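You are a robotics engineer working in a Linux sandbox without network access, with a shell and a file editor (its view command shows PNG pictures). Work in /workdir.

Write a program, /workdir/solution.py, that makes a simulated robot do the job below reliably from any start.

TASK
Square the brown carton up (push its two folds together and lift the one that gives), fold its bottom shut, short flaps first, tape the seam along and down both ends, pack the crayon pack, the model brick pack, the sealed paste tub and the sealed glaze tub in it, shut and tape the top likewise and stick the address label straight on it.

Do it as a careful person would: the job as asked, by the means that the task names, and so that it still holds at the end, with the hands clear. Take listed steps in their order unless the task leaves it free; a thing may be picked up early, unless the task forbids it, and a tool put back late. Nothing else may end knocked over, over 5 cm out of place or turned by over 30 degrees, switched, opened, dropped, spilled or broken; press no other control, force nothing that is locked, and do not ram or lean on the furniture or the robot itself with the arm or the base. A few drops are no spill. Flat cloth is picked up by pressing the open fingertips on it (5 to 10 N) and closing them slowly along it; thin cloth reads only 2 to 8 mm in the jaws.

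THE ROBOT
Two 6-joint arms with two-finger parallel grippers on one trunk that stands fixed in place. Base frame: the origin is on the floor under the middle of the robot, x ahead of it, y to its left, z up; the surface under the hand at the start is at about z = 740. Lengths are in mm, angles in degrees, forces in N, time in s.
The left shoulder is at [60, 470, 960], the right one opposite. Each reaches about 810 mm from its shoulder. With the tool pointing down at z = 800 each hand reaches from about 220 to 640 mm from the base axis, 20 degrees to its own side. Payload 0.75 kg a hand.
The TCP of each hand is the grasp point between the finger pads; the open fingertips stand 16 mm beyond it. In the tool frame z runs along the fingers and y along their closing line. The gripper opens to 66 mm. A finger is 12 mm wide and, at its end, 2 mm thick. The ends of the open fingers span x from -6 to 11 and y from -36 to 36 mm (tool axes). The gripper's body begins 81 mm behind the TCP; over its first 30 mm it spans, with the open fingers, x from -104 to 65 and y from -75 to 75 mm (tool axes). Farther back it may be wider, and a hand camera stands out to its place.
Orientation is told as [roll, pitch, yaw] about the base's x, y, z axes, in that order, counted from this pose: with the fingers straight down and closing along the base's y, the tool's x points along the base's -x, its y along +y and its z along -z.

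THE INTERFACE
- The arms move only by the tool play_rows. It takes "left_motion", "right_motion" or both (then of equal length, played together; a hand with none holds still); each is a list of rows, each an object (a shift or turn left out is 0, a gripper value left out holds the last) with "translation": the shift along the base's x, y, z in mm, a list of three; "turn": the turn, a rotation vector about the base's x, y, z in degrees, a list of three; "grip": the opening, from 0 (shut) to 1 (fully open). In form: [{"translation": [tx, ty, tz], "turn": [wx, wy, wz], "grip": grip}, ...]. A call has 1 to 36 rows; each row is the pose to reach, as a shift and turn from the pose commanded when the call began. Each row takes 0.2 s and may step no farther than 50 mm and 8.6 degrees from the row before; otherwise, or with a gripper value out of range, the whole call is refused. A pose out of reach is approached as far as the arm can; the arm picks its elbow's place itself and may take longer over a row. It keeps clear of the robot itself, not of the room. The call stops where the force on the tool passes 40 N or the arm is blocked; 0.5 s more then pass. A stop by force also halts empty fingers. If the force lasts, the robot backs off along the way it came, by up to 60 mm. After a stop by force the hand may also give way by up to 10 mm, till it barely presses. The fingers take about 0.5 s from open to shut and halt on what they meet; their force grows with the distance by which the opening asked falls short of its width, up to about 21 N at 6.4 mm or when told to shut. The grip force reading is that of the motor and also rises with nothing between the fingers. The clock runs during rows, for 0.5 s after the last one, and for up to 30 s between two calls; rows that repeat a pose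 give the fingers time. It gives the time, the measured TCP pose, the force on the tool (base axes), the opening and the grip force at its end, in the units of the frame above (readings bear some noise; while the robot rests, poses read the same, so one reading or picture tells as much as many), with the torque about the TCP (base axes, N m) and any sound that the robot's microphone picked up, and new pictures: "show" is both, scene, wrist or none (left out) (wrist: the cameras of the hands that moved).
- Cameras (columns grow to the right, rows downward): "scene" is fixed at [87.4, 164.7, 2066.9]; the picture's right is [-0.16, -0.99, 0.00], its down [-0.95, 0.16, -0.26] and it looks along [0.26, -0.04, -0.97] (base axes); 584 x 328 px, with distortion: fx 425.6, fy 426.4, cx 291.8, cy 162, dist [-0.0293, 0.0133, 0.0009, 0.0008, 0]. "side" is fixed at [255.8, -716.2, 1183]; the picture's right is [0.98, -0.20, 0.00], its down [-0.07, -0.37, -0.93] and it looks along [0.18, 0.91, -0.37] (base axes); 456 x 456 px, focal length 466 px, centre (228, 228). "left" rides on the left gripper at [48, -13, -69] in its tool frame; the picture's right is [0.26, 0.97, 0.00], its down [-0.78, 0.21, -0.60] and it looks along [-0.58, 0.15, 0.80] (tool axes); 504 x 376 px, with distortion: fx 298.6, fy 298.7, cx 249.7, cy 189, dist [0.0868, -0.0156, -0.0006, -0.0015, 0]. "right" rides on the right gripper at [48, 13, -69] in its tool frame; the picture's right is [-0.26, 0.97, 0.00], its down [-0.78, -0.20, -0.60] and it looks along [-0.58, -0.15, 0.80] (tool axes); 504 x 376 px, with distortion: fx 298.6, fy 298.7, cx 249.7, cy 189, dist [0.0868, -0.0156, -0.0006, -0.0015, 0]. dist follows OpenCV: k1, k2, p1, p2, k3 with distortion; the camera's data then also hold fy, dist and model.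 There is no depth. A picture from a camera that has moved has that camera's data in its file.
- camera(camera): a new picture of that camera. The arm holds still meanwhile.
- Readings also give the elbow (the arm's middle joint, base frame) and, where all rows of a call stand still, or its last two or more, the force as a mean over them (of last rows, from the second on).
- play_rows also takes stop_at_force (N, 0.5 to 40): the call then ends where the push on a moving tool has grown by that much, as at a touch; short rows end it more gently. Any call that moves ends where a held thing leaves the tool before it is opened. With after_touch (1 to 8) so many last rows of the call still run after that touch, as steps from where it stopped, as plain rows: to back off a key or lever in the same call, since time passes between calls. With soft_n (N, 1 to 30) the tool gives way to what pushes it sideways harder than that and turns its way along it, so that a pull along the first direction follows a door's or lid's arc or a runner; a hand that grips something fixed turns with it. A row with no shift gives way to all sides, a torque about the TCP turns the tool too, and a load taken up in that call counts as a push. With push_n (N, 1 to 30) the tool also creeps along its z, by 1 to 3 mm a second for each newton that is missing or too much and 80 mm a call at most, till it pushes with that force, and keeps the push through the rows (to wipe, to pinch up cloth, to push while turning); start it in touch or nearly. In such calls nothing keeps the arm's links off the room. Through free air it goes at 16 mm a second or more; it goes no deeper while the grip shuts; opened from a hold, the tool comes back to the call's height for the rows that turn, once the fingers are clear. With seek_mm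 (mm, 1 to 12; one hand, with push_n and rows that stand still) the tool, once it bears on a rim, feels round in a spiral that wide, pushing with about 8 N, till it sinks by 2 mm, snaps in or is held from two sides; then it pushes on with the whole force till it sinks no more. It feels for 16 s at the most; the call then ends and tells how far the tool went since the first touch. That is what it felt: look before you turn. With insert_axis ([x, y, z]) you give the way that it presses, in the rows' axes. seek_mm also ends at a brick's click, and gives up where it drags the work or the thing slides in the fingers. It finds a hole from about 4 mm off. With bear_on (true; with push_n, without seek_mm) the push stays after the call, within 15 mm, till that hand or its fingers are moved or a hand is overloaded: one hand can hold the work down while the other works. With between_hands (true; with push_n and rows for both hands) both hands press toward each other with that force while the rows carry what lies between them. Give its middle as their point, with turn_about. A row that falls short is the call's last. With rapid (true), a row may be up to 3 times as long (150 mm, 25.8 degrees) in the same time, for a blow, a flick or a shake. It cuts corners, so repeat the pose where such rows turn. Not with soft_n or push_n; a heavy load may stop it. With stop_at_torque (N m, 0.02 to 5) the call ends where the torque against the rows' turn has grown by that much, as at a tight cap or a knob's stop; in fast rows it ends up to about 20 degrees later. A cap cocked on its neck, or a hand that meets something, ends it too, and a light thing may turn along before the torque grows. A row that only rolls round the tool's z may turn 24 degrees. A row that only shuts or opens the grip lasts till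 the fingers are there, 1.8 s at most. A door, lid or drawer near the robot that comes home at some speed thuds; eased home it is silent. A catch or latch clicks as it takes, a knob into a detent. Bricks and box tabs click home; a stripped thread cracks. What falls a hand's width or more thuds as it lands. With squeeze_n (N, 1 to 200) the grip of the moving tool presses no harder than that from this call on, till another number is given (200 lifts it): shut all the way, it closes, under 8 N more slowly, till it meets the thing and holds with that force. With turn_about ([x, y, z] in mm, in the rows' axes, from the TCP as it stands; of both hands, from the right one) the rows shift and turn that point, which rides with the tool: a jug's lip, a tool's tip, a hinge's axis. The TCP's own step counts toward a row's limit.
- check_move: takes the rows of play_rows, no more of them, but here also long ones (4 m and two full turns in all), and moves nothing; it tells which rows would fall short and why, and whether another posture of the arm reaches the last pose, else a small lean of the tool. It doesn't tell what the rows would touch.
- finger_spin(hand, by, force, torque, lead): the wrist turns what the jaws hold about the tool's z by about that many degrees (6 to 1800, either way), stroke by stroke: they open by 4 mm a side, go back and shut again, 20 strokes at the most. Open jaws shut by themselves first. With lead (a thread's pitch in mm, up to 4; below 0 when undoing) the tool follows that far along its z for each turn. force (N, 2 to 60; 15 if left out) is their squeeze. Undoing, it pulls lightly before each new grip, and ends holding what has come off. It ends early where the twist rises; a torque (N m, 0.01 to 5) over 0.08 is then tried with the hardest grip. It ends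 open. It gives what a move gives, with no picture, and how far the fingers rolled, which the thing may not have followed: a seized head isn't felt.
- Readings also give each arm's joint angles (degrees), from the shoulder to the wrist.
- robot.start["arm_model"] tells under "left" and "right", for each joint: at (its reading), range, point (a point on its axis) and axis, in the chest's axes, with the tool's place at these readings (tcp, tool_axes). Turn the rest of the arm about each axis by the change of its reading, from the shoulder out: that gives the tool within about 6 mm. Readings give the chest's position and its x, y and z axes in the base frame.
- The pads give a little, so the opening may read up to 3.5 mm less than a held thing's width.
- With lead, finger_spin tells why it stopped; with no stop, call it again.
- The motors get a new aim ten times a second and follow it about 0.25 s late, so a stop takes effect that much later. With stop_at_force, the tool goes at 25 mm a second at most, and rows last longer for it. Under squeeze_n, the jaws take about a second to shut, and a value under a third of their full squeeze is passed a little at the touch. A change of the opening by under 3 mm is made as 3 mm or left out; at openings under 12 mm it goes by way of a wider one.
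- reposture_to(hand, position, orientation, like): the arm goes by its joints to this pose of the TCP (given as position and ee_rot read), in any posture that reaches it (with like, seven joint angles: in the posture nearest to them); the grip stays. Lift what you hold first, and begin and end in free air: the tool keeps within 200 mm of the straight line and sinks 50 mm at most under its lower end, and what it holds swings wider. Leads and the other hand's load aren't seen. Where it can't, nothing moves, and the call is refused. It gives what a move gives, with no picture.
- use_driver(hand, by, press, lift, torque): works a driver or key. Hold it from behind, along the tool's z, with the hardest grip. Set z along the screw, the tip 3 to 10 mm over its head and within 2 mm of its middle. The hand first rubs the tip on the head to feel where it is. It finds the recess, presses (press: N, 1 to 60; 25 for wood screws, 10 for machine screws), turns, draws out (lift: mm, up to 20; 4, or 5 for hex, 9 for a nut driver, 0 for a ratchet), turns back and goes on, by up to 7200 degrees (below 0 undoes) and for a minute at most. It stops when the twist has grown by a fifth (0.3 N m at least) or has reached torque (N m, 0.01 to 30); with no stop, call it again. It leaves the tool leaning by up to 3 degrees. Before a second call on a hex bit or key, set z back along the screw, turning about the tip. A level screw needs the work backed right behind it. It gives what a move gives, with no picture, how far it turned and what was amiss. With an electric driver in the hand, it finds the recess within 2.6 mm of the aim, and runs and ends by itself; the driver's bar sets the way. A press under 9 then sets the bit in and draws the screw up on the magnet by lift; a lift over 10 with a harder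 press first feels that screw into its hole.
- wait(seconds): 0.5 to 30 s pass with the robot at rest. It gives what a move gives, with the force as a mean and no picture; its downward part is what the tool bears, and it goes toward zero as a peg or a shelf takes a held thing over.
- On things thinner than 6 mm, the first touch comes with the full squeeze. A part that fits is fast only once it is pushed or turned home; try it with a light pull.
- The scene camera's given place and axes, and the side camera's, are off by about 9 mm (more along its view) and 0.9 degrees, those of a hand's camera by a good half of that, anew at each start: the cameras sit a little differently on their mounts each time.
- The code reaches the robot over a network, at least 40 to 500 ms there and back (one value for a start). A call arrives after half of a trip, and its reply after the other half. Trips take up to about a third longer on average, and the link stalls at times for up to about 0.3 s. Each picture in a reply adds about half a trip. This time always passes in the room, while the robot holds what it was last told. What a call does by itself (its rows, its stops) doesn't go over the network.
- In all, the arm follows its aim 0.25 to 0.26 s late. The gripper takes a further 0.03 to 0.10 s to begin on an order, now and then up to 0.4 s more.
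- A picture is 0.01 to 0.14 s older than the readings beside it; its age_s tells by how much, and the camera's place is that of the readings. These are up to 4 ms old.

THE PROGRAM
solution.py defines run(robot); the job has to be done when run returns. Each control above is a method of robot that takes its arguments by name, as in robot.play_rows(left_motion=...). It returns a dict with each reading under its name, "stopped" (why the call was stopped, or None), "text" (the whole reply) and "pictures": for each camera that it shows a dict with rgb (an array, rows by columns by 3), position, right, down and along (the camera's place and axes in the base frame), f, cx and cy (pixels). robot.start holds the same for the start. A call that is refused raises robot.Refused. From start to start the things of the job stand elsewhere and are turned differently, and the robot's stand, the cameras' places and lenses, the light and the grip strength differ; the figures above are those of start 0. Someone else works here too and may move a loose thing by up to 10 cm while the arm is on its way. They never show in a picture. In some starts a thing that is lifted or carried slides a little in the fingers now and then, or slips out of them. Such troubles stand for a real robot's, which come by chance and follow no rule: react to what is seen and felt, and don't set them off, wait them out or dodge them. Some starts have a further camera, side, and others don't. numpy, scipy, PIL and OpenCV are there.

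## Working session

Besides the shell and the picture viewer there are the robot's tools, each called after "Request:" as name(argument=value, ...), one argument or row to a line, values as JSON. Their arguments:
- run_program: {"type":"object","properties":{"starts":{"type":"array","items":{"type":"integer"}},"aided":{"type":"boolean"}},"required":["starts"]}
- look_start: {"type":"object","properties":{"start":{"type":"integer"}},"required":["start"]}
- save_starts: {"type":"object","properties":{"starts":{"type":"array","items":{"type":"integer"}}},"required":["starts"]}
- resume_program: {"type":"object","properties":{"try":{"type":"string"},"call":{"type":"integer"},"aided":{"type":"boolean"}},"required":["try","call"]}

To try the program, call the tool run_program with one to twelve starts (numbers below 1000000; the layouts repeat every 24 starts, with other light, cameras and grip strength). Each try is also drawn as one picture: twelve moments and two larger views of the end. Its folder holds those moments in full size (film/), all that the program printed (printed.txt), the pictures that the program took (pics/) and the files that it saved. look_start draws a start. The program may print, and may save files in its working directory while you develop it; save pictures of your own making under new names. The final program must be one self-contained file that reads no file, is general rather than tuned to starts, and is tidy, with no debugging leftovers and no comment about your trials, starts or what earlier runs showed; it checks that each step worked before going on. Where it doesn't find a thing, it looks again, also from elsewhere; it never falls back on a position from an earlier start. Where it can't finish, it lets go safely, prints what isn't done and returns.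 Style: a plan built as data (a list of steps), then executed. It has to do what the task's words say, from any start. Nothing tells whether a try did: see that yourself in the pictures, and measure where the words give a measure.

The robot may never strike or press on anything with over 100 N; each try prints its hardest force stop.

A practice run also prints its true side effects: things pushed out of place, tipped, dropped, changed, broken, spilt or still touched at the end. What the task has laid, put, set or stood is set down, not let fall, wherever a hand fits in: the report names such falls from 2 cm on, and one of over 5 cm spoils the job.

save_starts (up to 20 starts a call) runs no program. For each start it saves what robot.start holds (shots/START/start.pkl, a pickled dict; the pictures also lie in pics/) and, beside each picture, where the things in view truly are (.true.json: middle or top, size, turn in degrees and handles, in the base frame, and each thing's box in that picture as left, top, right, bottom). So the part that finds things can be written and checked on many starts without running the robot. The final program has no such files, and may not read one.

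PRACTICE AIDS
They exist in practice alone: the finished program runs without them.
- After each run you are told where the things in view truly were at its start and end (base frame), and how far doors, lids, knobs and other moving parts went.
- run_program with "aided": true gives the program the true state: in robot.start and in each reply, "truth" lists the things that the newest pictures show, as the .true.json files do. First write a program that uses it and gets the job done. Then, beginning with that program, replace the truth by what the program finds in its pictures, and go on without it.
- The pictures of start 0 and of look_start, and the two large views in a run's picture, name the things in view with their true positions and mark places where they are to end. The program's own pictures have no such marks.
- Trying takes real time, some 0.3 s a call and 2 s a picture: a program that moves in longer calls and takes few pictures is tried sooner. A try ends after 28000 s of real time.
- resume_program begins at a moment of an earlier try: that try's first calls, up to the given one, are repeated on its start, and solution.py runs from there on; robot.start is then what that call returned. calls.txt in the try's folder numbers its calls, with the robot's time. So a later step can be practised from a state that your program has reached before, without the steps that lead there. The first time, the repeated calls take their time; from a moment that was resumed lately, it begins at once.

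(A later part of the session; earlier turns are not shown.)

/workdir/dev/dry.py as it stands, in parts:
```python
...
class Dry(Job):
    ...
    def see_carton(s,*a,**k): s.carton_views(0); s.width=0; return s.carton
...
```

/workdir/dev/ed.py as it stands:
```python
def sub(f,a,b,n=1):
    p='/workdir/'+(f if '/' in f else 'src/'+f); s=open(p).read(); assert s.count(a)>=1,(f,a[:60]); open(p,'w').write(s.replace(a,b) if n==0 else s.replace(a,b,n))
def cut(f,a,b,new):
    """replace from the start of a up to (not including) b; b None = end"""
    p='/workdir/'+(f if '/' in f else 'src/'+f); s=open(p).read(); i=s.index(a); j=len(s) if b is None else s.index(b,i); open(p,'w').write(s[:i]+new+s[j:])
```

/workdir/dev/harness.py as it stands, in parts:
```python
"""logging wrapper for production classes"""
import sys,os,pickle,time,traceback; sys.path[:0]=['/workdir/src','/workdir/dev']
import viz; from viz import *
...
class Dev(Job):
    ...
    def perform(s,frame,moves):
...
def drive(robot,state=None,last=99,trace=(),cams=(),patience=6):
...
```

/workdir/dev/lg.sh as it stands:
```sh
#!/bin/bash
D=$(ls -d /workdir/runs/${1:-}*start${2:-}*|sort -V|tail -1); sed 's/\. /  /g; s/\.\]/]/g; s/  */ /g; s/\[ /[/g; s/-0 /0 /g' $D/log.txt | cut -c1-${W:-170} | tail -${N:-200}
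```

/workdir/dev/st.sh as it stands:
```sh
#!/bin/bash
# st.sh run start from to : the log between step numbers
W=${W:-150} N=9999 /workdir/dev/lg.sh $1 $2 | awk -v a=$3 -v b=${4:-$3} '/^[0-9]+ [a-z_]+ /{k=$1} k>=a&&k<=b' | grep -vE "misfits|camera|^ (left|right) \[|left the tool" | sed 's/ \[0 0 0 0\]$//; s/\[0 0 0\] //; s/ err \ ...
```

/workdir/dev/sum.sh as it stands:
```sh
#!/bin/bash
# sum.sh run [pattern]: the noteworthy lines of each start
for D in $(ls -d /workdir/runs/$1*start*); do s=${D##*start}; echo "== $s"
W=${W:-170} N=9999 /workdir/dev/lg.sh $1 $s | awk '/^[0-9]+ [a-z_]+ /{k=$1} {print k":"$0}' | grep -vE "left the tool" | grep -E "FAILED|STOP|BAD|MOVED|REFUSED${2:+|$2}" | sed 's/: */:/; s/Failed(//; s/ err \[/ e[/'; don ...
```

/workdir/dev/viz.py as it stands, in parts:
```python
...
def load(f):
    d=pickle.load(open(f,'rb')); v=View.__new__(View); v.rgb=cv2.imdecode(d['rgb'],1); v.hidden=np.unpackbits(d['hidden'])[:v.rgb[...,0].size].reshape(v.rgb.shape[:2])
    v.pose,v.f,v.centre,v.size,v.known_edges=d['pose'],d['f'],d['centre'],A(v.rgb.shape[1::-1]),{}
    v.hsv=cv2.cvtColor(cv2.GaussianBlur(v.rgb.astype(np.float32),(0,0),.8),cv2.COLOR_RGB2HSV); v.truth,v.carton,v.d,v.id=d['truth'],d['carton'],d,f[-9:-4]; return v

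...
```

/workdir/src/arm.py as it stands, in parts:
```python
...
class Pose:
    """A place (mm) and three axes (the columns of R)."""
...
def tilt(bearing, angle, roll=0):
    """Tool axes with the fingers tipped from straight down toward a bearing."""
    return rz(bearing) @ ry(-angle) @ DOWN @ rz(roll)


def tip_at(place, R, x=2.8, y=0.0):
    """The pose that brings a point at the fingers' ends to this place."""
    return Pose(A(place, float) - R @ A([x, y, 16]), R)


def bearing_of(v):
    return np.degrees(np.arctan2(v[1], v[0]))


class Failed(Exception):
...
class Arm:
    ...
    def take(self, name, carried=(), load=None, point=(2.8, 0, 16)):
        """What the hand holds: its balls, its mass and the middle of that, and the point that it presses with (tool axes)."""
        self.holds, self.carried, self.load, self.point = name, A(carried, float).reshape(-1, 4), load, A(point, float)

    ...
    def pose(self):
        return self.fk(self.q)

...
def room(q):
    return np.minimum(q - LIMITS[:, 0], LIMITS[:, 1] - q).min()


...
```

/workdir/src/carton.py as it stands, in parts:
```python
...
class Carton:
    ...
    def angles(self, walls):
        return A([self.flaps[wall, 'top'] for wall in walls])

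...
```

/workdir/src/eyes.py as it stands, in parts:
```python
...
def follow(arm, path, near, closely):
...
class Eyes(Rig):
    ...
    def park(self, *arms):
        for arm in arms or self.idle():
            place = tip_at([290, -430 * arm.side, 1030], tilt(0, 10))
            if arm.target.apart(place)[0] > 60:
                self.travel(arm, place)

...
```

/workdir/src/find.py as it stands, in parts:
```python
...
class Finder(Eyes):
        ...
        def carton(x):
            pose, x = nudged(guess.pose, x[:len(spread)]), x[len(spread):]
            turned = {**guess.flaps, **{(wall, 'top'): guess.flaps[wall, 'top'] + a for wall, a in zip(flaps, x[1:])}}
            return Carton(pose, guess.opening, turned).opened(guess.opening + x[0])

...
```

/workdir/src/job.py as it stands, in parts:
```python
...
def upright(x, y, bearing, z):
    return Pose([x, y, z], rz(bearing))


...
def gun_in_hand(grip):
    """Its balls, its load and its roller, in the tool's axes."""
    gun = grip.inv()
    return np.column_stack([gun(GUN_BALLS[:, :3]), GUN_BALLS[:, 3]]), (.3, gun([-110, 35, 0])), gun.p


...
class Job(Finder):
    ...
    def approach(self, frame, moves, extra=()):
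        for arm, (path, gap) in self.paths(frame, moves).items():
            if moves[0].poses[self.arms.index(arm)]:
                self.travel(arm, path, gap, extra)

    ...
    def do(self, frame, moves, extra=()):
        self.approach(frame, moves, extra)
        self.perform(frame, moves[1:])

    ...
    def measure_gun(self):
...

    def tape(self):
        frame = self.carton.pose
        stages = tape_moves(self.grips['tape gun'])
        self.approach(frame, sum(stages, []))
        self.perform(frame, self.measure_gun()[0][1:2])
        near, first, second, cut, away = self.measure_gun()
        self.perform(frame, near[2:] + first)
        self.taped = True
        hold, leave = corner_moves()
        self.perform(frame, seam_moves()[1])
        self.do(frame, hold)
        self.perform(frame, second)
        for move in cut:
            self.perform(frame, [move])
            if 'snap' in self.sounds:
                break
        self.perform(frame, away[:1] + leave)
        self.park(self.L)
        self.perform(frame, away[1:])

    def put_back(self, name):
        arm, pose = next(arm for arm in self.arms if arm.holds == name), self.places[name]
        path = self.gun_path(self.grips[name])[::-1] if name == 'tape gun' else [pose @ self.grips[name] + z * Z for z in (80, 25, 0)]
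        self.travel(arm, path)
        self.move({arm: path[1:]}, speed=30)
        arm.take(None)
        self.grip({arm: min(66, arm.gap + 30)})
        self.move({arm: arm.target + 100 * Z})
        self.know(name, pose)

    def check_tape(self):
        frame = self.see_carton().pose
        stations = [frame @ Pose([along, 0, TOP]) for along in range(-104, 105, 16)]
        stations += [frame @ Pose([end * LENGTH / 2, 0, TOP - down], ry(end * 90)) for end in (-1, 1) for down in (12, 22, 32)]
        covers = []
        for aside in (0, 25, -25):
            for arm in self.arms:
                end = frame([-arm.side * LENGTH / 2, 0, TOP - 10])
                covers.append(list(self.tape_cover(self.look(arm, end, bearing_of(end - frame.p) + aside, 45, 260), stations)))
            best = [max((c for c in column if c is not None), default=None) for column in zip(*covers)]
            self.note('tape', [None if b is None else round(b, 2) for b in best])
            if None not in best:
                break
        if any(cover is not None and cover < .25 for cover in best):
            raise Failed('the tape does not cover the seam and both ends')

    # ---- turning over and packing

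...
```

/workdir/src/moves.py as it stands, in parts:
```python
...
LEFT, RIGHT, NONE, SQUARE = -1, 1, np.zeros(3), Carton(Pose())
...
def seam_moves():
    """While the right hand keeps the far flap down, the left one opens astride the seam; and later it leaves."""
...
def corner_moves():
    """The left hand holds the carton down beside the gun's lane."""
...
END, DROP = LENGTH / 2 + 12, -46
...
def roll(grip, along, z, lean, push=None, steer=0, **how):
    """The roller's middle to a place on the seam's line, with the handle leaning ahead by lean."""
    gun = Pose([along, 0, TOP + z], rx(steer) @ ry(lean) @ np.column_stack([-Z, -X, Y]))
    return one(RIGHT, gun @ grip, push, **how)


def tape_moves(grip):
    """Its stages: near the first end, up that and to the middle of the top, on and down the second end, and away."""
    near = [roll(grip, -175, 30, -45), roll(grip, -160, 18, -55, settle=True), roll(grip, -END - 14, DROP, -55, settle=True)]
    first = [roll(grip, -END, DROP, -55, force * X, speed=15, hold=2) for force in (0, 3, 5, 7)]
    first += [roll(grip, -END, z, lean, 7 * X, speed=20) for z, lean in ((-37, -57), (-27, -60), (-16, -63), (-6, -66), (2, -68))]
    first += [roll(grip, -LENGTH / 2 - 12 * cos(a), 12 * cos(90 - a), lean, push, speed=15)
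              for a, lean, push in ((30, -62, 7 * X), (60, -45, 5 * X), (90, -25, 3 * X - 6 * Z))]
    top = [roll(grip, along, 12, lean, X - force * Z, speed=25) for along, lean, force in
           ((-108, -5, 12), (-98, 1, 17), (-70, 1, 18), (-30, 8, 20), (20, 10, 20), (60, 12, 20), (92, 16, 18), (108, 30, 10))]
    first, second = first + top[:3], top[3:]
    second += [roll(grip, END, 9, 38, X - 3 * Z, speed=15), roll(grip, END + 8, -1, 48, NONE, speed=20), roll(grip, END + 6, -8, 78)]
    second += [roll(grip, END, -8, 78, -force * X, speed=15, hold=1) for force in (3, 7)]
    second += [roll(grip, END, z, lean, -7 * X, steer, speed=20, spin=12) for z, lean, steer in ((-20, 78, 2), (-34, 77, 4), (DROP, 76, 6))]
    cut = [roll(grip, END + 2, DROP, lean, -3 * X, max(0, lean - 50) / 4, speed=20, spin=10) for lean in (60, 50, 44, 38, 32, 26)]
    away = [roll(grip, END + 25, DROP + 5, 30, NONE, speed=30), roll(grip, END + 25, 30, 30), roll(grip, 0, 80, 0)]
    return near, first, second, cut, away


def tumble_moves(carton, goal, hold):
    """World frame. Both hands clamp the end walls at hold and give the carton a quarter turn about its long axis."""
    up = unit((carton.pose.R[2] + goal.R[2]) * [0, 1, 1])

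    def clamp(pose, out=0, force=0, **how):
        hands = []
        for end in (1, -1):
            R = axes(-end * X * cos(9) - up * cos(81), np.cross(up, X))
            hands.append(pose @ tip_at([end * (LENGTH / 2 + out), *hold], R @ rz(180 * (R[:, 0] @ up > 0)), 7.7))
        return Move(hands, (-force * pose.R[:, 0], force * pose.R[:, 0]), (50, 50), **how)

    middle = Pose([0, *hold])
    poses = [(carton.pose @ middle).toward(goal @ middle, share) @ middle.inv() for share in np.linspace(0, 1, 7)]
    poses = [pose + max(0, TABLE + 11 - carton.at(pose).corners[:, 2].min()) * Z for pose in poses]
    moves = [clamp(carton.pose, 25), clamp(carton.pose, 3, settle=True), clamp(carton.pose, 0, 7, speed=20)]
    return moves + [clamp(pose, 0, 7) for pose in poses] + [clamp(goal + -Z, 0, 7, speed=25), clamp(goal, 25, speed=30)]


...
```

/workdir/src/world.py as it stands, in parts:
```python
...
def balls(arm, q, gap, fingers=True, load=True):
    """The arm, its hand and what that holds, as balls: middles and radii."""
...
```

```bash
cd /workdir && W=170 dev/st.sh 100 106 12 12 | sed 's/heard: //g' | head -64
```

```text
12 tape @359
 grip 362 pitch 0.5 roll 1.4 [-2.4 -0.3 3.2] share 0.52/41 e [-3.6 -3.3 -2.1]
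 367 want [-160 0 18] -55 read [-160 0 16] -55 true [-162 1 17] -54 st-1 g21.7 c [4 3 -0] [0 0 1] 93 [94 97 90 90]
 grip 368 pitch -1.1 roll 2.7 [-0.9 -2.5 -0.3] share 0.52/49 e [-5.7 1.6 -2.2]
 373 want [-139 0 -46] -55 read [-141 0 -45] -55 true [-141 1 -45] -54 st0 g21.7 c [4 3 -0] [0 0 1] 93 [94 97 90 90]
 376 want [-125 0 -46] -55 read [-126 -2 -43] -55 true [-127 0 -45] -54 st0 g21.7 c [4 3 -0] [0 0 1] 93 [94 97 90 90]
 379 want [-125 0 -46] -55 read [-126 -1 -43] -55 true [-126 0 -45] -54 st0 g21.7 c [4 3 -0] [0 0 1] 93 [94 97 90 90]
 382 want [-125 0 -46] -55 read [-125 -2 -43] -55 true [-126 0 -45] -54 st0 g21.7 rip c [4 3 -0] [0 0 1] 93 [94 97 90 90]
 385 want [-125 0 -46] -55 read [-125 -1 -42] -55 true [-126 0 -45] -54 st0 g21.7 c [4 3 -0] [0 0 1] 93 [94 97 90 90]
 388 want [-125 0 -37] -57 read [-122 2 -37] -57 true [-126 1 -47] -53 st0 g22.0 c [4 2 -0] [0 0 1] 93 [94 97 90 90]
 391 want [-125 0 -27] -60 read [-120 2 -31] -59 true [-126 1 -45] -54 st0 g22.4 c [4 2 -0] [0 0 1] 93 [94 97 90 90]
 394 want [-125 0 -16] -63 read [-120 2 -19] -62 true [-125 0 -34] -56 st0 g22.8 rip c [4 2 -0] [0 0 1] 93 [94 97 90 90]
 397 want [-125 0 -6] -66 read [-121 2 -12] -65 true [-126 -1 -28] -59 st0 g22.8 c [4 2 -0] [0 0 1] 93 [94 97 90 90]
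 400 want [-125 0 2] -68 read [-121 1 -3] -67 true [-125 -1 -19] -61 st0 g22.8 rip c [4 2 0] [0 0 1] 93 [94 97 90 90]
 403 want [-124 0 6] -62 read [-120 1 6] -63 true [-126 1 -11] -57 st0 g22.8 c [4 2 0] [0 0 1] 93 [94 97 90 90]
 406 want [-119 0 10] -45 read [-111 -1 19] -48 true [-122 1 3] -41 st0 g22.8 rip c [4 2 -0] [0 0 1] 93 [94 97 90 90]
 409 want [-113 0 12] -25 read [-117 2 6] -24 true [-122 -2 3] -22 st-1 g21.7 c [4 2 -0] [0 0 1] 93 [94 97 90 90]
 OFF 410 right [1 -1 -18] [37 -14 135 36 -36 -24] right joints allow a turn about the tool's z of: [200.0, -150.0]
 412 want [-108 0 12] -5 read [-120 9 -9] -1 true [-126 7 -10] 0 st2 g21.7 c [4 2 -0] [0 0 1] 93 [94 97 90 90]
 OFF 413 right [3 -7 -25] [43 -12 133 45 -39 -37] right joints allow a turn about the tool's z of: [210.0, -130.0]
 415 want [-98 0 12] 1 read [-119 11 -15] 5 true [-127 10 -16] 8 st3 g21.7 c [5 2 -0] [0 0 1] 93 [94 97 90 90]
 OFF 416 right [4 -8 -25] [48 -10 130 51 -43 -42] right joints allow a turn about the tool's z of: [220.0, -130.0] rip
 418 want [-70 0 12] 1 read [-96 11 -15] 6 true [-127 9 -17] 16 st3 g23.4 rip c [5 2 -0] [0 0 1] 93 [94 97 90 90]
 421 want [-70 0 12] 1 read [-73 14 -14] 3 true [-140 9 -17] 4 st2 g21.7 c [70 2 -0] 93 [94 97 90 90]
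 429 want [-70 0 12] 1 read [-72 14 -13] 3 true [-137 8 -15] 3 st2 g21.7 c [70 2 -0] 93 [94 97 90 90]
 432 want [-70 0 12] 1 read [-72 14 -13] 3 true [-137 8 -15] 3 st2 g21.7 c [70 2 -0] 93 [94 97 90 90]
 435 want [-70 0 12] 1 read [-72 14 -12] 3 true [-138 8 -15] 3 st2 g21.7 c [70 2 -0] 93 [94 97 90 90]
 OFF 436 right [4 -7 -28] [59 -3 123 61 -50 -57] right joints allow a turn about the tool's z of: [230.0, -110.0]
 438 want [-30 0 12] 8 read [-47 12 -17] 11 true [-125 8 -19] 15 st3 g22.0 c [70 2 -0] 93 [94 97 90 90]
 OFF 439 right [11 -13 -29] [66 3 115 68 -55 -63] right joints allow a turn about the tool's z of: [230.0, -110.0]
 441 want [20 0 12] 10 read [-7 7 -17] 13 true [-126 8 -13] 30 st4 g25.9 c [70 2 -0] 93 [94 97 90 90]
 OFF 442 right [12 -14 -30] [71 9 107 72 -59 -69] right joints allow a turn about the tool's z of: [240.0, -100.0]
 444 want [60 0 12] 12 read [34 7 -18] 15 true [-126 -4 -8] 35 st2 g27.3 c [99 -1 -0] [0 0 -5] 93 [94 97 90 90]
 447 want [92 0 12] 16 read [94 8 -2] 15 true [-77 3 13] 39 st0 g29.0 rip c [99 -1 -0] [0 0 -5] 93 [94 97 90 90]
 450 want [108 0 12] 30 read [119 5 0] 26 true [-21 8 12] 40 st-1 g25.2 rip, rip c [99 -1 -0] [0 0 -5] 93 [94 97 90 90]
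 453 want [125 0 9] 38 read [133 2 6] 36 true [8 9 13] 44 st-1 g23.4 c [99 -1 -0] [0 0 -5] 93 [94 97 90 90]
 457 want [133 0 -1] 48 read [131 0 3] 48 true [12 10 12] 55 st-2 g23.1 rip c [99 -1 -0] [0 0 -5] 93 [94 97 90 90]
 461 want [131 0 -8] 78 read [129 0 -2] 78 true [17 16 14] 84 st-2 g22.8 c [99 -1 -0] [0 0 -5] 93 [94 97 90 90]
 465 want [125 0 -8] 78 read [114 -5 0] 79 true [5 10 12] 84 st0 g22.4 c [99 -1 -0] [0 0 -5] 93 [94 97 90 90]
 OFF 466 right [23 -14 -1] [85 58 51 79 -70 -144] right joints allow a turn about the tool's z of: [320.0, -20.0]
 468 want [125 0 -8] 78 read [101 -10 1] 82 true [-8 5 14] 86 st1 g22.4 c [99 -1 -0] [0 0 -5] 93 [94 97 90 90]
 OFF 470 right [23 -12 4] [85 58 51 81 -69 -145] right joints allow a turn about the tool's z of: [320.0, -20.0] rip
 472 want [125 0 -20] 78 read [101 -10 2] 84 true [-7 3 13] 88 st1 g22.0 rip c [99 -1 -0] [0 0 -5] 93 [94 97 90 90]
 OFF 474 right [20 -11 7] [84 59 51 83 -68 -144] right joints allow a turn about the tool's z of: [320.0, -20.0]
 476 want [125 0 -34] 77 read [102 -9 -8] 83 true [-7 1 12] 90 st1 g22.8 c [99 -1 -0] [0 0 -5] 93 [94 97 90 90]
 OFF 478 right [21 -8 8] [84 59 51 84 -67 -144] right joints allow a turn about the tool's z of: [320.0, -20.0]
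 480 want [125 0 -46] 76 read [103 -13 -18] 83 true [-9 -4 14] 93 st1 g23.8 c [99 -1 -0] [0 0 -5] 93 [94 97 90 90]
 OFF 482 right [13 -6 13] [83 51 61 81 -68 -125] right joints allow a turn about the tool's z of: [300.0, -40.0] rip
 484 want [127 0 -46] 60 read [106 -9 -17] 66 true [-16 3 14] 78 st0 g24.1 rip c [99 -1 -0] [0 0 -5] 93 [94 97 90 90]
 OFF 486 right [7 -4 15] [83 45 69 78 -69 -111] right joints allow a turn about the tool's z of: [290.0, -60.0]
 488 want [127 0 -46] 50 read [105 -5 -16] 57 true [-24 11 14] 70 st0 g24.5 c [99 -1 -0] [0 0 -5] 93 [94 97 90 90]
 OFF 490 right [5 -3 17] [82 41 74 77 -69 -104] right joints allow a turn about the tool's z of: [280.0, -60.0]
 492 want [127 0 -46] 44 read [105 -6 -16] 51 true [-29 9 13] 65 st-1 g24.8 c [99 -1 -0] [0 0 -5] 93 [94 97 90 90]
 OFF 494 right [5 -4 18] [81 37 78 77 -68 -98] right joints allow a turn about the tool's z of: [270.0, -70.0] rip
 496 want [127 0 -46] 38 read [102 -6 -15] 46 true [-34 10 11] 60 st0 g25.5 rip c [99 -1 -0] [0 0 -5] 93 [94 97 90 90]
 OFF 498 right [4 -2 20] [80 34 83 76 -67 -90] right joints allow a turn about the tool's z of: [260.0, -80.0]
 500 want [127 0 -46] 32 read [101 -7 -15] 40 true [-43 6 13] 57 st-1 g25.9 c [99 -1 -0] [0 0 -5] 93 [94 97 90 90]
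 OFF 501 right [3 -2 23] [79 31 87 76 -67 -83] right joints allow a turn about the tool's z of: [260.0, -80.0]
 503 want [127 0 -46] 26 read [101 -8 -14] 34 true [-49 6 13] 53 st0 g26.6 c [99 -1 -0] [0 0 -5] 93 [94 97 90 90]
 506 want [150 0 -41] 30 read [134 -6 -23] 34 true [-26 10 13] 57 st0 g28.3 rip c [99 -1 -0] [0 0 -5] 93 [94 97 90 90]
 509 want [150 0 -41] 30 read [134 -5 -23] 34 true [-24 10 12] 56 st0 g28.3 c [99 -1 -0] [0 0 -5] 93 [94 97 90 90]
 515 want [150 0 30] 30 read [154 0 29] 28 true [49 13 19] 29 st0 g21.7 rip c [99 -1 -0] [0 0 -5] 93 [94 97 90 90]
 519 want [0 0 80] 0 read [5 -1 83] -1 true [-93 -1 70] 0 st2 g21.7 snap c [99 -1 -0] [0 0 -5] 93 [94 97 90 90]
```

```bash
cd /workdir && for a in "101 12" "101 28" "112 12"; do set -- $a; W=170 dev/st.sh 096 $1 $2 $2 | grep want | sed 's/heard: //g; s/ c \[.*//; s/want//; s/ st-*[0-9]*//' | sed -n '6,16p;22,33p'; echo; done
```

```text
 407  [-125 0 -46] -55 read [-130 -1 -44] -55 true [-127 -4 -47] -54 g21.7
 409  [-125 0 -37] -57 read [-127 1 -39] -56 true [-126 -2 -45] -54 g22.0
 411  [-125 0 -27] -60 read [-126 2 -31] -58 true [-126 -3 -42] -54 g22.4
 413  [-125 0 -16] -63 read [-126 1 -22] -61 true [-126 -3 -33] -57 g22.4 rip
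 415  [-125 0 -6] -66 read [-127 1 -13] -64 true [-127 -3 -25] -60 g22.4
 417  [-125 0 2] -68 read [-127 0 -5] -66 true [-126 -3 -17] -62 g22.4 rip
 419  [-124 0 6] -62 read [-126 -1 6] -62 true [-126 -4 -6] -58 g22.4
 421  [-119 0 10] -45 read [-111 1 16] -47 true [-109 -2 12] -46 g21.7 rip
 423  [-113 0 12] -25 read [-103 2 13] -27 true [-100 0 11] -27 g21.7
 425  [-108 0 12] -5 read [-100 2 13] -7 true [-95 2 11] -8 g21.7
 427  [-98 0 12] 1 read [-97 -2 13] 0 true [-89 -1 11] -3 g21.7
 444  [-30 0 12] 8 read [-33 -2 15] 7 true [-31 -1 11] 7 g21.7 rip, rip
 446  [20 0 12] 10 read [18 -5 15] 9 true [17 -5 11] 9 g21.7 rip
 448  [60 0 12] 12 read [59 -3 15] 11 true [59 -3 11] 10 g21.7 rip, rip
 450  [92 0 12] 16 read [96 -3 15] 14 true [94 -2 12] 14 g21.7 rip
 452  [108 0 12] 30 read [113 -3 14] 27 true [107 -4 12] 28 g21.7 rip
 454  [125 0 9] 38 read [137 2 -1] 34 true [132 1 -4] 35 g21.7 rip
 456  [133 0 -1] 48 read [135 0 -6] 46 true [132 1 -9] 46 g21.7
 459  [131 0 -8] 78 read [132 1 -12] 77 true [127 0 -15] 76 g21.7
 462  [125 0 -8] 78 read [130 1 -10] 76 true [125 0 -14] 75 g21.7
 464  [125 0 -8] 78 read [130 1 -10] 76 true [125 0 -14] 75 g21.7
 467  [125 0 -20] 78 read [129 2 -24] 77 true [125 -1 -30] 76 g21.7 rip
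 470  [125 0 -34] 77 read [128 1 -34] 76 true [125 -3 -39] 75 g21.7 rip

 1131  [-125 0 -46] -55 read [-127 -2 -43] -55 true [-126 -4 -44] -54 g21.7
 1133  [-125 0 -37] -57 read [-126 -1 -40] -56 true [-126 -2 -45] -55 g21.7
 1135  [-125 0 -27] -60 read [-124 -2 -30] -59 true [-126 -5 -40] -55 g22.0 rip
 1137  [-125 0 -16] -63 read [-124 1 -20] -62 true [-126 -2 -29] -58 g22.0
 1139  [-125 0 -6] -66 read [-125 2 -9] -65 true [-126 -1 -19] -62 g22.0 rip
 1141  [-125 0 2] -68 read [-125 1 -2] -67 true [-127 -2 -12] -63 g22.0
 1143  [-124 0 6] -62 read [-113 0 13] -64 true [-113 -2 11] -64 g21.7 rip
 1145  [-119 0 10] -45 read [-108 1 15] -47 true [-109 -3 12] -46 g21.7
 1147  [-113 0 12] -25 read [-105 0 12] -26 true [-104 -1 11] -26 g21.7
 1149  [-108 0 12] -5 read [-99 1 10] -7 true [-95 0 11] -8 g21.7
 1151  [-98 0 12] 1 read [-96 0 11] 0 true [-93 0 10] -1 g21.7
 1169  [-30 0 12] 8 read [-32 -2 12] 7 true [-32 -1 11] 7 g21.7 rip, rip
 1171  [20 0 12] 10 read [21 -3 12] 9 true [21 0 11] 8 g21.7 rip, rip
 1173  [60 0 12] 12 read [62 -3 12] 11 true [59 -2 11] 11 g21.7 rip
 1175  [92 0 12] 16 read [96 -2 12] 14 true [94 -2 11] 14 g21.7 rip, rip
 1177  [108 0 12] 30 read [125 4 3] 25 true [121 2 3] 26 g21.7
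 1179  [125 0 9] 38 read [138 4 -2] 34 true [136 2 -2] 34 g21.7
 1181  [133 0 -1] 48 read [137 2 -8] 46 true [135 0 -8] 46 g21.7
 1183  [131 0 -8] 78 read [133 0 -11] 76 true [131 -1 -9] 77 g21.7
 1186  [125 0 -8] 78 read [127 0 -13] 77 true [126 -1 -14] 76 g21.7 rip
 1189  [125 0 -8] 78 read [127 0 -12] 77 true [126 -1 -14] 76 g21.7
 1192  [125 0 -20] 78 read [126 2 -25] 77 true [125 -3 -27] 76 g21.7 rip
 1195  [125 0 -34] 77 read [126 3 -38] 77 true [126 -4 -41] 76 g21.7 rip

 454  [-125 0 -46] -55 read [-129 -5 -44] -55 true [-127 -3 -47] -54 g21.7
 456  [-125 0 -37] -57 read [-128 -3 -41] -55 true [-126 -4 -46] -54 g21.9
 458  [-125 0 -27] -60 read [-126 -1 -31] -59 true [-125 -3 -41] -55 g22.2
 460  [-125 0 -16] -63 read [-127 0 -23] -61 true [-126 -1 -33] -58 g22.2 rip
 462  [-125 0 -6] -66 read [-127 0 -12] -64 true [-126 -2 -23] -61 g22.2
 464  [-125 0 2] -68 read [-127 -1 -5] -66 true [-125 -4 -14] -63 g22.2 rip
 466  [-124 0 6] -62 read [-116 0 13] -64 true [-113 -1 10] -63 g21.9 rip
 468  [-119 0 10] -45 read [-110 1 15] -47 true [-110 0 10] -45 g21.7
 470  [-113 0 12] -25 read [-107 0 14] -27 true [-105 -1 11] -26 g21.7
 472  [-108 0 12] -5 read [-98 3 13] -7 true [-92 4 12] -9 g21.7
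 474  [-98 0 12] 1 read [-95 0 14] -1 true [-90 3 11] -2 g21.7
 491  [-30 0 12] 8 read [-26 0 14] 6 true [-26 1 10] 6 g21.7 rip, rip
 493  [20 0 12] 10 read [23 0 15] 9 true [24 2 11] 8 g21.7 rip, rip
 495  [60 0 12] 12 read [63 0 15] 10 true [62 0 11] 11 g21.7 rip
 497  [92 0 12] 16 read [95 1 15] 14 true [92 1 12] 15 g21.7 rip
 499  [108 0 12] 30 read [114 1 14] 28 true [108 2 11] 29 g21.7 rip
 501  [125 0 9] 38 read [141 9 -4] 34 true [138 7 -7] 34 g21.7 rip
 504  [133 0 -1] 48 read [138 5 -7] 47 true [134 4 -11] 46 g21.7
 507  [131 0 -8] 78 read [133 4 -15] 77 true [127 4 -17] 77 g21.7
 510  [125 0 -8] 78 read [131 4 -14] 76 true [126 3 -18] 75 g21.7
 512  [125 0 -8] 78 read [130 4 -13] 76 true [127 4 -19] 75 g21.7
 515  [125 0 -20] 78 read [130 5 -26] 76 true [125 2 -31] 75 g21.7 rip
 518  [125 0 -34] 77 read [130 5 -39] 76 true [127 -2 -46] 74 g21.7 rip
```

```bash
cd /workdir && cat > /tmp/e.py <<'E'
import sys; sys.path.insert(0,'/workdir/dev')
from ed import *
cut('moves.py','def tape_moves(grip):','def tumble_moves','''def tape_moves(grip):
    """Its stages: near the first end, up that, over its edge, along the top in two parts, down the second end, the cut, and away."""
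    near = [roll(grip, -175, 30, -45), roll(grip, -160, 18, -55, settle=True), roll(grip, -END - 14, DROP, -55, settle=True)]
    up = [roll(grip, -END, DROP, -55, force * X, speed=15, hold=2) for force in (0, 3, 5, 7)]
    up += [roll(grip, -END, z, lean, 7 * X, speed=20) for z, lean in ((-37, -57), (-27, -60), (-16, -63), (-6, -66))]
    over = [roll(grip, -END, z, -66, 6.5 * X, speed=15) for z in range(2, 36, 5)]
    onto = [roll(grip, -118, 13, -45, 4 * X, speed=15), roll(grip, -112, 12, -25, 3 * X - 5 * Z, speed=15)]
    top = [roll(grip, along, 12, lean, X - force * Z, speed=25) for along, lean, force in
           ((-108, -5, 12), (-98, 1, 17), (-70, 1, 18), (-30, 8, 20), (20, 10, 20), (60, 12, 20), (90, 16, 18))]
    down = [roll(grip, 106, 12, 30, X - 9 * Z, speed=25), roll(grip, END - 2, 10, 38, X - 2 * Z, speed=15)]
    down += [roll(grip, END + 7, 0, 48, NONE, speed=20), roll(grip, END + 6, -6, 78)]
    down += [roll(grip, END, -6, 78, -force * X, speed=15, hold=1) for force in (3, 7)]
    down += [roll(grip, END, z, lean, -7 * X, steer, speed=20, spin=12) for z, lean, steer in ((-20, 78, 2), (-34, 77, 4), (DROP, 76, 6))]
    cut = [roll(grip, END + 2, DROP, lean, -3 * X, max(0, lean - 50) / 4, speed=20, spin=10) for lean in (60, 50, 44, 38, 32, 26)]
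    away = [roll(grip, END + 25, DROP + 5, 30, NONE, speed=30), roll(grip, END + 25, 30, 30), roll(grip, 0, 80, 0)]
    return near, up, over, onto + top[:3], top[3:], down, cut, away


''')
cut('job.py','    def tape(self):','    def put_back','''    def roller(self):
        """Where the readings put its middle, from the middle of the carton's top."""
        return self.carton.pose.inv()(self.R.pose(self.R.point)) - TOP * Z

    def perform_until(self, moves, done):
        return any(self.perform(self.carton.pose, [move]) or done() for move in moves)

    def tape(self):
        frame = self.carton.pose
        stages = tape_moves(self.grips['tape gun'])
        self.approach(frame, sum(stages, []))
        self.perform(frame, self.measure_gun()[0][1:2])
        near, up, over, first, second, down, cut, away = self.measure_gun()
        self.perform(frame, near[2:] + up)
        wall = self.roller()[0]
        if not self.perform_until(over, lambda: self.roller()[0] > wall + 6) or self.perform_until(first, lambda: self.roller()[2] < 2):
            raise Failed('the roller has not got onto the top')
        hold, leave = corner_moves()
        self.perform(frame, seam_moves()[1])
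        self.do(frame, hold)
        if self.perform_until(second, lambda: self.roller()[2] < 0 or abs(self.roller()[1]) > 14):
            raise Failed('the roller has left the seam')
        self.perform(frame, down)
        self.perform_until(cut, lambda: 'snap' in self.sounds)
        self.perform(frame, away[:1] + leave)
        self.park(self.L)
        self.perform(frame, away[1:])

''')
sub('job.py','''        frame = self.see_carton().pose
        stations = [frame @ Pose([along, 0, TOP])''','''        if self.see_carton(LONG).angles(LONG).min() < 80:
            raise Failed('the long flaps have come open')
        self.carton.set(WALLS, 90)
        frame = self.carton.pose
        stations = [frame @ Pose([along, 0, TOP])''')
sub('job.py','''            raise Failed('the tape does not cover the seam and both ends')
''','''            raise Failed('the tape does not cover the seam and both ends')
        self.taped = True
''')
E
python3 /tmp/e.py; cat > solution.py <<'E'
import sys; sys.path.insert(0,'/workdir/dev')
from harness import *
def run(robot): drive(robot,'/workdir/runs/099_start106/s12_359.pkl',99,[12,26],[],2)
E
```

```text
(no output)
```

Request:
resume_program(
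  try="099_start106",
  call=359,
  aided=true,
)

```text
start 106: the program ran to its end; ended at 1299 s after 273 calls; force stops 3, the hardest at 40 N; side effects: carton back bottom is still touched; carton front bottom is still touched; picture: runs/101_start106/film.png
truly, at the start (base frame, mm): brown carton middle [499.0, -20.0, 742.0], turned -82.0 degrees; crayon pack middle [422.0, 173.0, 758.0], turned 0.0 degrees; brown carton inside top [454.0, -26.0, 818.0], turned -82.0 degrees; model brick pack middle [512.0, 263.0, 765.0], turned 0.0 degrees; sealed paste tub middle [402.0, 263.0, 768.0], turned 0.0 degrees; sealed glaze tub middle [530.0, 173.0, 767.0], turned 0.0 degrees; address label middle [624.0, 297.0, 815.0], turned -92.0 degrees; brown carton front bottom flap middle [411.0, -32.0, 742.0], turned to 0.0 degrees (shut 90.0, open 0.0); brown carton left bottom flap middle [410.0, 3.0, 748.0], turned to 0.0 degrees (shut 90.0, open 0.0); brown carton back bottom flap middle [431.0, -181.0, 751.0], turned to 0.0 degrees (shut 90.0, open 0.0); order parts board middle [462.0, 218.0, 744.0], turned 0.0 degrees; brown carton left wall middle [494.0, 15.0, 748.0], turned to 2.0 degrees (shut 90.0, open 0.0); brown carton right bottom flap middle [440.0, -215.0, 744.0], turned to -0.0 degrees (shut 90.0, open 0.0); brown carton back wall middle [519.0, -168.0, 751.0], turned to 178.0 degrees (shut 90.0, open 0.0); brown carton left top flap middle [578.0, 27.0, 748.0], turned to 0.0 degrees (shut 90.0, open 0.0); brown carton front top flap middle [587.0, -8.0, 742.0], turned to 0.0 degrees (shut 90.0, open 0.0)
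truly, at the end (base frame, mm): brown carton middle [338.0, -152.0, 866.0], turned -65.0 degrees; crayon pack middle [422.0, 174.0, 758.0], turned -1.0 degrees; brown carton inside top [408.0, -120.0, 911.0], turned -65.0 degrees; model brick pack middle [512.0, 263.0, 765.0], turned 0.0 degrees; sealed paste tub middle [402.0, 263.0, 768.0], turned 0.0 degrees; sealed glaze tub middle [530.0, 173.0, 767.0], turned 0.0 degrees; address label middle [624.0, 297.0, 815.0], turned -92.0 degrees; brown carton left bottom flap middle [377.0, -56.0, 911.0], turned to 93.8 degrees (shut 90.0, open 0.0); brown carton left wall middle [363.0, -21.0, 866.0], turned to 87.4 degrees (shut 90.0, open 0.0); brown carton front bottom flap middle [373.0, -136.0, 917.0], turned to 90.2 degrees (shut 90.0, open 0.0); brown carton back bottom flap middle [446.0, -110.0, 917.0], turned to 90.5 degrees (shut 90.0, open 0.0); brown carton back wall middle [480.0, -94.0, 866.0], turned to 92.6 degrees (shut 90.0, open 0.0); brown carton right bottom flap middle [441.0, -189.0, 908.0], turned to 97.1 degrees (shut 90.0, open 0.0); brown carton left top flap middle [363.0, -21.0, 781.0], turned to -0.1 degrees (shut 90.0, open 0.0); brown carton back top flap middle [480.0, -94.0, 778.0], turned to 1.2 degrees (shut 90.0, open 0.0); brown carton front top flap middle [339.0, -151.0, 778.0], turned to 2.4 degrees (shut 90.0, open 0.0)
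truly, parts that move: brown carton front bottom flap turns from 90 (shut) to 0 (open) degrees: 0 at the start, 0 to 90.4 on the way, 90.2 at the end; brown carton left bottom flap turns from 90 (shut) to 0 (open) degrees: 0 at the start, 0 to 94.2 on the way, 93.8 at the end; brown carton back bottom flap turns from 90 (shut) to 0 (open) degrees: 0 at the start, 0 to 90.5 on the way, 90.5 at the end; brown carton left wall turns from 90 (shut) to 0 (open) degrees: 2 at the start, 2 to 87.5 on the way, 87.4 at the end; brown carton right bottom flap turns from 90 (shut) to 0 (open) degrees: -0 at the start, -0 to 97.4 on the way, 97.1 at the end; brown carton back wall turns from 90 (shut) to 0 (open) degrees: 178 at the start, 92.5 to 178 on the way, 92.6 at the end; brown carton left top flap turns from 90 (shut) to 0 (open) degrees: 0 at the start, -0.2 to 0 on the way, -0.1 at the end; brown carton front top flap turns from 90 (shut) to 0 (open) degrees: 0 at the start, -1.4 to 2.4 on the way, 2.4 at the end
check_tape: the long flaps have come open
fold_long_flaps: the long flaps do not stay down
```

```bash
cd /workdir && W=170 dev/st.sh 101 106 12 12 | grep want | sed 's/heard: //g; s/ c \[.*//; s/want//; s/ st-*[0-9]*//' | sed -n '9,20p'; W=200 dev/sum.sh 101 "grip|tape \[|label|in carton"; dev/st.sh 101 106 26 26 | grep -v OFF | sed -n 2,13p | sed -E 's/ g0//g; s/ c \[[^]]*\]( \[[^]]*\])? [0-9]+ \[[0-9]+ [0-9]+/ [/'
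```

```text
 383  [-125 0 -16] -63 read [-120 2 -20] -62 true [-125 2 -36] -56 g22.8 rip
 385  [-125 0 -6] -66 read [-121 2 -12] -64 true [-126 3 -30] -58 g22.8
 387  [-125 0 2] -66 read [-121 2 -2] -64 true [-125 1 -19] -58 g22.8 rip
 389  [-125 0 7] -66 read [-121 2 2] -65 true [-126 3 -14] -59 g22.8
 391  [-125 0 12] -66 read [-121 2 10] -65 true [-126 -1 -7] -59 g22.8
 393  [-125 0 17] -66 read [-121 2 13] -66 true [-126 2 -7] -59 g22.8
 395  [-125 0 22] -66 read [-110 4 27] -67 true [-113 -1 12] -61 g22.8
 397  [-118 0 13] -45 read [-104 1 20] -48 true [-109 0 12] -44 g22.0
 399  [-112 0 12] -25 read [-104 1 13] -26 true [-104 0 12] -25 g21.7 rip
 401  [-108 0 12] -5 read [-101 2 10] -6 true [-97 2 11] -7 g22.0
 403  [-98 0 12] 1 read [-98 1 10] 0 true [-92 1 11] -1 g22.0
 405  [-70 0 12] 1 read [-70 0 10] 1 true [-63 0 11] -1 g22.0 rip
== 106
12:grip 362 pitch 0.6 roll 1.3 [-2.3 -0.3 3.6] share 0.52/42 e[-2.3 -1.7 -1.5] [-3.7 -3.8 -2.1]
12:grip 366 pitch -1.0 roll 2.8 [-0.6 -2.9 0.5] share 0.51/48 e[-4.8 0.4 -2.8] [-7 1.4 -3.4]
12:STOP 453 stopped in row 5 (right hand): the force on the tool passed its limit at 40 N (the readings are from after the stop); the commanded pose is now the me
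12:STOP 456 stopped in row 2 (right hand): the force on the tool passed its limit at 40 N (the readings are from after the stop); the commanded pose is now the me
12:STOP 457 stopped (right hand): the force on the tool passed its limit at 40 N (the readings are from after the stop); the commanded pose is now the measured on
14:FAILED @502 'the long flaps have come open') check_tape:385
10:FAILED @582 'the long flaps do not stay down') fold_long_flaps:304
10:FAILED @631 'the long flaps do not stay down') fold_long_flaps:304
```

```bash
cd /workdir && W=190 dev/st.sh 101 106 9 14 | sed 's/heard: //g; s/want//; s/ st-*[0-9]*//; s/ 93 \[94 97/ [/' | grep -v "^ 3[6-9]" | cut -c1-150 | head -50
```

```text
12 tape @359
 grip 362 pitch 0.6 roll 1.3 [-2.3 -0.3 3.6] share 0.52/42 e [-3.7 -3.8 -2.1]
 grip 366 pitch -1.0 roll 2.8 [-0.6 -2.9 0.5] share 0.51/48 e [-7 1.4 -3.4]
 OFF 394 right [-2 15 1] [0 6 143 -23 -58 79] right joints allow a turn about the tool's z of: [90.0, -250.0]
 401  [-108 0 12] -5 read [-101 2 10] -6 true [-97 2 11] -7 g22.0 c [4 3 -0] [0 0 1] [ 90 90]
 403  [-98 0 12] 1 read [-98 1 10] 0 true [-92 1 11] -1 g22.0 c [4 3 -0] [0 0 1] [ 90 90]
 405  [-70 0 12] 1 read [-70 0 10] 1 true [-63 0 11] -1 g22.0 rip c [4 3 -0] [0 0 1] [ 90 90]
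 407  [-70 0 12] 1 read [-70 0 10] 1 true [-64 1 11] -1 g22.0 c [4 3 -0] [0 0 1] [ 90 90]
 414  [-70 0 12] 1 read [-70 0 10] 1 true [-64 1 11] -1 g22.0 c [4 3 -0] [0 0 1] [ 90 90]
 416  [-70 0 12] 1 read [-70 0 10] 1 true [-65 -1 10] -1 g22.0 c [4 3 -0] [0 0 1] [ 90 90]
 418  [-70 0 12] 1 read [-70 1 10] 1 true [-63 -1 11] -1 g22.0 c [4 3 -0] [0 0 1] [ 90 90]
 420  [-30 0 12] 8 read [-31 0 11] 8 true [-32 2 11] 8 g21.7 rip, rip c [4 3 -0] [0 0 1] [ 90 90]
 422  [20 0 12] 10 read [18 0 11] 10 true [16 2 11] 11 g21.7 rip c [4 3 -0] [0 0 1] [ 90 90]
 424  [60 0 12] 12 read [58 -2 10] 12 true [55 1 11] 13 g21.7 rip c [4 3 -0] [0 0 1] [ 90 90]
 426  [90 0 12] 16 read [92 0 10] 14 true [89 2 12] 16 g21.7 rip c [4 3 -0] [0 0 1] [ 90 90]
 428  [106 0 12] 30 read [125 7 2] 25 true [122 6 3] 26 g21.7 rip c [4 3 -0] [0 0 1] [ 90 90]
 430  [123 0 10] 38 read [134 3 2] 35 true [131 2 3] 36 g21.7 c [5 2 -0] [0 0 1] [ 90 90]
 433  [132 0 0] 48 read [133 1 -5] 47 true [131 2 -2] 48 g21.7 c [5 3 -0] [0 0 1] [ 90 90]
 OFF 435 right [12 -7 17] [85 59 49 79 -70 -146] right joints allow a turn about the tool's z of: [320.0, -30.0] the left forearm leant on something, 
 436  [131 0 -6] 78 read [132 -7 -12] 70 true [177 -11 -65] 47 g29.4 snap c [5 3 -0] [0 0 1] [ 90 90]
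 OFF 438 right [11 -6 21] [85 57 52 79 -70 -144] right joints allow a turn about the tool's z of: [320.0, -30.0] the left forearm leant on something, 
 439  [125 0 -6] 78 read [124 -7 -2] 72 true [167 -9 -57] 49 g29.4 c [5 3 -0] [0 0 1] [ 90 90]
 OFF 441 right [13 -8 20] [85 57 52 79 -70 -144] right joints allow a turn about the tool's z of: [320.0, -20.0] the left forearm leant on something, 
 442  [125 0 -6] 78 read [119 -7 2] 74 true [160 -9 -54] 51 g29.4 c [5 3 -0] [0 0 1] [ 90 90]
 OFF 444 right [24 -13 -6] [85 58 51 80 -69 -145] right joints allow a turn about the tool's z of: [320.0, -20.0]
 445  [125 0 -20] 78 read [103 -9 -20] 80 true [128 -13 -73] 61 g27.6 c [5 3 -0] [0 0 1] [ 90 90]
 OFF 447 right [23 -12 -3] [84 59 51 82 -68 -144] right joints allow a turn about the tool's z of: [320.0, -20.0]
 448  [125 0 -34] 77 read [104 -10 -31] 79 true [130 -13 -83] 60 g27.6 c [5 3 -0] [0 0 1] [ 90 90]
 OFF 450 right [23 -12 -2] [84 59 51 84 -67 -144] right joints allow a turn about the tool's z of: [320.0, -20.0]
 451  [125 0 -46] 76 read [105 -10 -42] 78 true [131 -15 -93] 59 g27.6 c [5 3 -0] [0 0 1] [ 90 90]
 STOP 453opped in row 5 (right hand): the force on the tool passed its limit at 40 N (the readings are from after the stop); the commanded pose is now
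 STOP 456opped in row 2 (right hand): the force on the tool passed its limit at 40 N (the readings are from after the stop); the commanded pose is now
 STOP 457opped (right hand): the force on the tool passed its limit at 40 N (the readings are from after the stop); the commanded pose is now the meas
 OFF 459 right [11 -9 -48] [83 51 61 80 -68 -125] right joints allow a turn about the tool's z of: [300.0, -50.0]ops so far: 3, the hardest at 40 N
 460  [127 0 -46] 60 read [110 2 -87] 63 true [145 -6 -125] 46 g26.9 c [5 3 -0] [0 0 1] [ 90 90]
 OFF 462 right [7 -6 -46] [83 45 70 77 -69 -111] right joints allow a turn about the tool's z of: [280.0, -60.0]ops so far: 3, the hardest at 40 N
 463  [127 0 -46] 50 read [112 4 -86] 53 true [151 -3 -117] 37 g26.6 c [4 3 -0] [0 0 1] [ 90 90]
 OFF 465 right [-2 0 -44] [82 41 74 77 -69 -104] right joints allow a turn about the tool's z of: [280.0, -70.0]ops so far: 3, the hardest at 40 N
 466  [127 0 -46] 44 read [121 5 -85] 47 true [163 -3 -111] 31 g26.2 c [5 4 -0] [0 0 1] [ 90 90]
 OFF 468 right [-10 4 -41] [81 38 78 77 -68 -97] right joints allow a turn about the tool's z of: [270.0, -70.0]ops so far: 3, the hardest at 40 N
 469  [127 0 -46] 38 read [128 10 -83] 40 true [174 -3 -104] 24 g26.2 c [3 6 -0] [0 0 1] [ 90 90]
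 OFF 471 right [-13 7 -38] [80 34 83 76 -68 -90] right joints allow a turn about the tool's z of: [260.0, -80.0]ops so far: 3, the hardest at 40 N
 472  [127 0 -46] 32 read [132 10 -81] 34 true [182 -1 -97] 19 g26.2 c [-1 5 -0] [0 0 2] [ 90 90]
 OFF 473 right [-16 10 -35] [79 31 87 75 -67 -83] right joints allow a turn about the tool's z of: [250.0, -90.0]ops so far: 3, the hardest at 40 N
 474  [127 0 -46] 26 read [135 12 -79] 28 true [192 -1 -90] 13 g26.2 c [-5 4 -0] [0 0 3] 92 [94 97 90 90]
 OFF 475 right [-1 -2 -47] [81 36 77 78 -68 -92] right joints allow a turn about the tool's z of: [260.0, -80.0]ops so far: 3, the hardest at 40 N
 476  [150 0 -41] 30 read [147 7 -87] 31 true [189 -2 -99] 19 g24.8 c [-5 3 -0] [0 0 4] 92 [94 97 90 90]
 478  [150 0 -41] 30 read [147 7 -87] 31 true [191 -1 -99] 19 g24.8 c [-5 3 -0] [0 0 4] 92 [94 97 90 90]
 OFF 482 right [-1 -3 -43] [81 31 71 83 -66 -104] right joints allow a turn about the tool's z of: [270.0, -70.0]ops so far: 3, the hardest at 40 N
 483  [150 0 30] 30 read [147 7 -13] 30 true [189 -2 -24] 19 g24.8 c [-5 3 -0] [0 0 4] 92 [94 97 90 90]
```

```bash
cd /workdir && grep -h "leant" runs/10*/log.txt | head -1 | cut -c100-420; cat > /tmp/a.py <<'E'
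import sys; sys.path.insert(0,'/workdir/dev')
from harness import *
b=pickle.load(open('/workdir/runs/099_start106/s12_359.pkl','rb')); L,R=b.arms
print(b.carton.pose.p,bearing_of(b.carton.pose.R[:,0]))
def gap(frame,hold):
    ql=L.ik(frame@hold); P,r=balls(L,ql,0); out=[]
    st=tape_moves(GUN_GRIP)
    for m in st[4]+st[5]+st[6][:1]:
        q=R.ik(frame@m.poses[1]); Q,s=balls(R,q,21); D=np.linalg.norm(P[:,None]-Q,axis=2)-r[:,None]-s; i,j=np.unravel_index(D.argmin(),D.shape); out.append((D.min(),i-len(P),j-len(Q)))
    return '%.0f(%d,%d)'%min(out)
H=corner_moves()[0][-1].poses[0]
print(gap(b.carton.pose,H))
for z in (STANDING,UPRIGHT):
  for x,y in ((415,-127),(410,-107),(400,-127),(430,-127),(415,-145)):
    print(z,x,y,[gap(upright(x,y,a,z),H) for a in (109,111,113,115,118)])
E
python3 /tmp/a.py
```

```text
ut the tool's z of: [320.0, -30.0] the left forearm leant on something, up to 9 N
[ 415.1 -124.3  866.6] 107.86382507681525
2(-9,-11)
866.6 415 -127 ['9(-9,-11)', '18(-61,-19)', '18(-61,-19)', '18(-61,-19)', '18(-61,-19)']
866.6 410 -107 ['13(-8,-11)', '18(-61,-19)', '18(-61,-19)', '18(-61,-19)', '18(-61,-19)']
866.6 400 -127 ['17(-8,-11)', '18(-61,-19)', '18(-61,-19)', '18(-61,-19)', '18(-61,-19)']
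866.6 430 -127 ['-2(-9,-11)', '12(-8,-11)', '18(-61,-19)', '18(-61,-19)', '18(-61,-19)']
866.6 415 -145 ['6(-9,-11)', '18(-61,-19)', '18(-61,-19)', '18(-61,-19)', '18(-61,-19)']
792.3 415 -127 ['18(-61,-19)', '18(-61,-19)', '18(-61,-19)', '18(-61,-19)', '18(-61,-19)']
792.3 410 -107 ['18(-61,-19)', '18(-61,-19)', '18(-61,-19)', '18(-61,-19)', '18(-61,-19)']
792.3 400 -127 ['18(-61,-19)', '18(-61,-19)', '18(-61,-19)', '18(-61,-19)', '18(-61,-19)']
792.3 430 -127 ['12(-8,-11)', '18(-61,-19)', '18(-61,-19)', '18(-61,-19)', '18(-61,-19)']
792.3 415 -145 ['18(-61,-19)', '18(-61,-19)', '18(-61,-19)', '18(-61,-19)', '18(-61,-19)']
```

```bash
cd /workdir && cat > /tmp/a.py <<'E'
import sys; sys.path.insert(0,'/workdir/dev')
from harness import *
L,R=Arm('left'),Arm('right'); R.take('tape gun',*gun_in_hand(GUN_GRIP))
st=tape_moves(GUN_GRIP); P=[m.poses[1] for m in st[3][-1:]+st[4]+st[5]+st[6]+st[7][:1]]
def swept(frame):
    tr=follow(R,[frame@p for p in P],A([50,0,130,50,-50,-50.]),True)[::2]; B=[balls(R,q,21) for q in tr]
    return np.vstack([b[0] for b in B]),np.concatenate([b[1] for b in B])
from scipy.spatial.distance import cdist
def gap(frame,S,hold):
    try: ql=L.ik(frame@hold)
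    except Unreachable: return -99,-99,-99
    p,r=balls(L,ql,0); D=(cdist(p,S[0])-S[1]).min(1)-r; return D[:-10].min(),D[-10:].min(),min(room(ql),ql[2]-30)
H=lambda s,n,b,t,r:tip_at([s,n,TOP],tilt(b,t,r),7.7)
F=[upright(x,y,a,z) for z in (STANDING,UPRIGHT) for x,y in ((415,-127),(425,-120)) for a in (108,111,114,118)]; S=[swept(f) for f in F]
def show(x): print(np.round(x),[tuple(int(v) for v in gap(f,s,H(*x))) for f,s in zip(F,S)])
show([55,-56,139,62,0])
def cost(x):
    if not(20<x[0]<95 and -68<x[1]<-45 and x[3]<70): return 99
    g=A([gap(f,s,H(*x)) for f,s in zip(F,S)]); return -min(g[:,0].min()*1.5,g[:,1].min(),g[:,2].min()*3)
rng=np.random.default_rng(0); x=A([55,-56,139,62,0.]); c=cost(x)
for i in range(500):
    y=x+rng.normal(size=5)*[10,4,8,5,20]*(1 if i<300 else .4); d=cost(y)
    if d<c: x,c=y,d
show(x); print(c)
E
time python3 /tmp/a.py
```

```text
[ 55 -56 139  62   0] [(17, -6, 8), (17, 13, 16), (17, 30, 19), (17, 52, 23), (17, -14, 5), (17, 8, 14), (17, 24, 18), (17, 47, 23), (17, 4, 5), (17, 25, 9), (17, 40, 13), (17, 57, 17), (17, -1, 4), (17, 19, 8), (17, 36, 12), (17, 53, 16)]
[ 93. -67. 140.  70.  28.] [(28, 26, 19), (28, 39, 23), (28, 52, 26), (28, 70, 29), (28, 22, 18), (28, 35, 22), (28, 48, 25), (28, 65, 29), (28, 34, 12), (28, 48, 15), (28, 61, 18), (28, 77, 21), (28, 29, 11), (28, 44, 14), (28, 57, 17), (28, 73, 20)]
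-22.762907138405183
real	0m4.712s
user	0m3.468s
sys	0m1.413s
```

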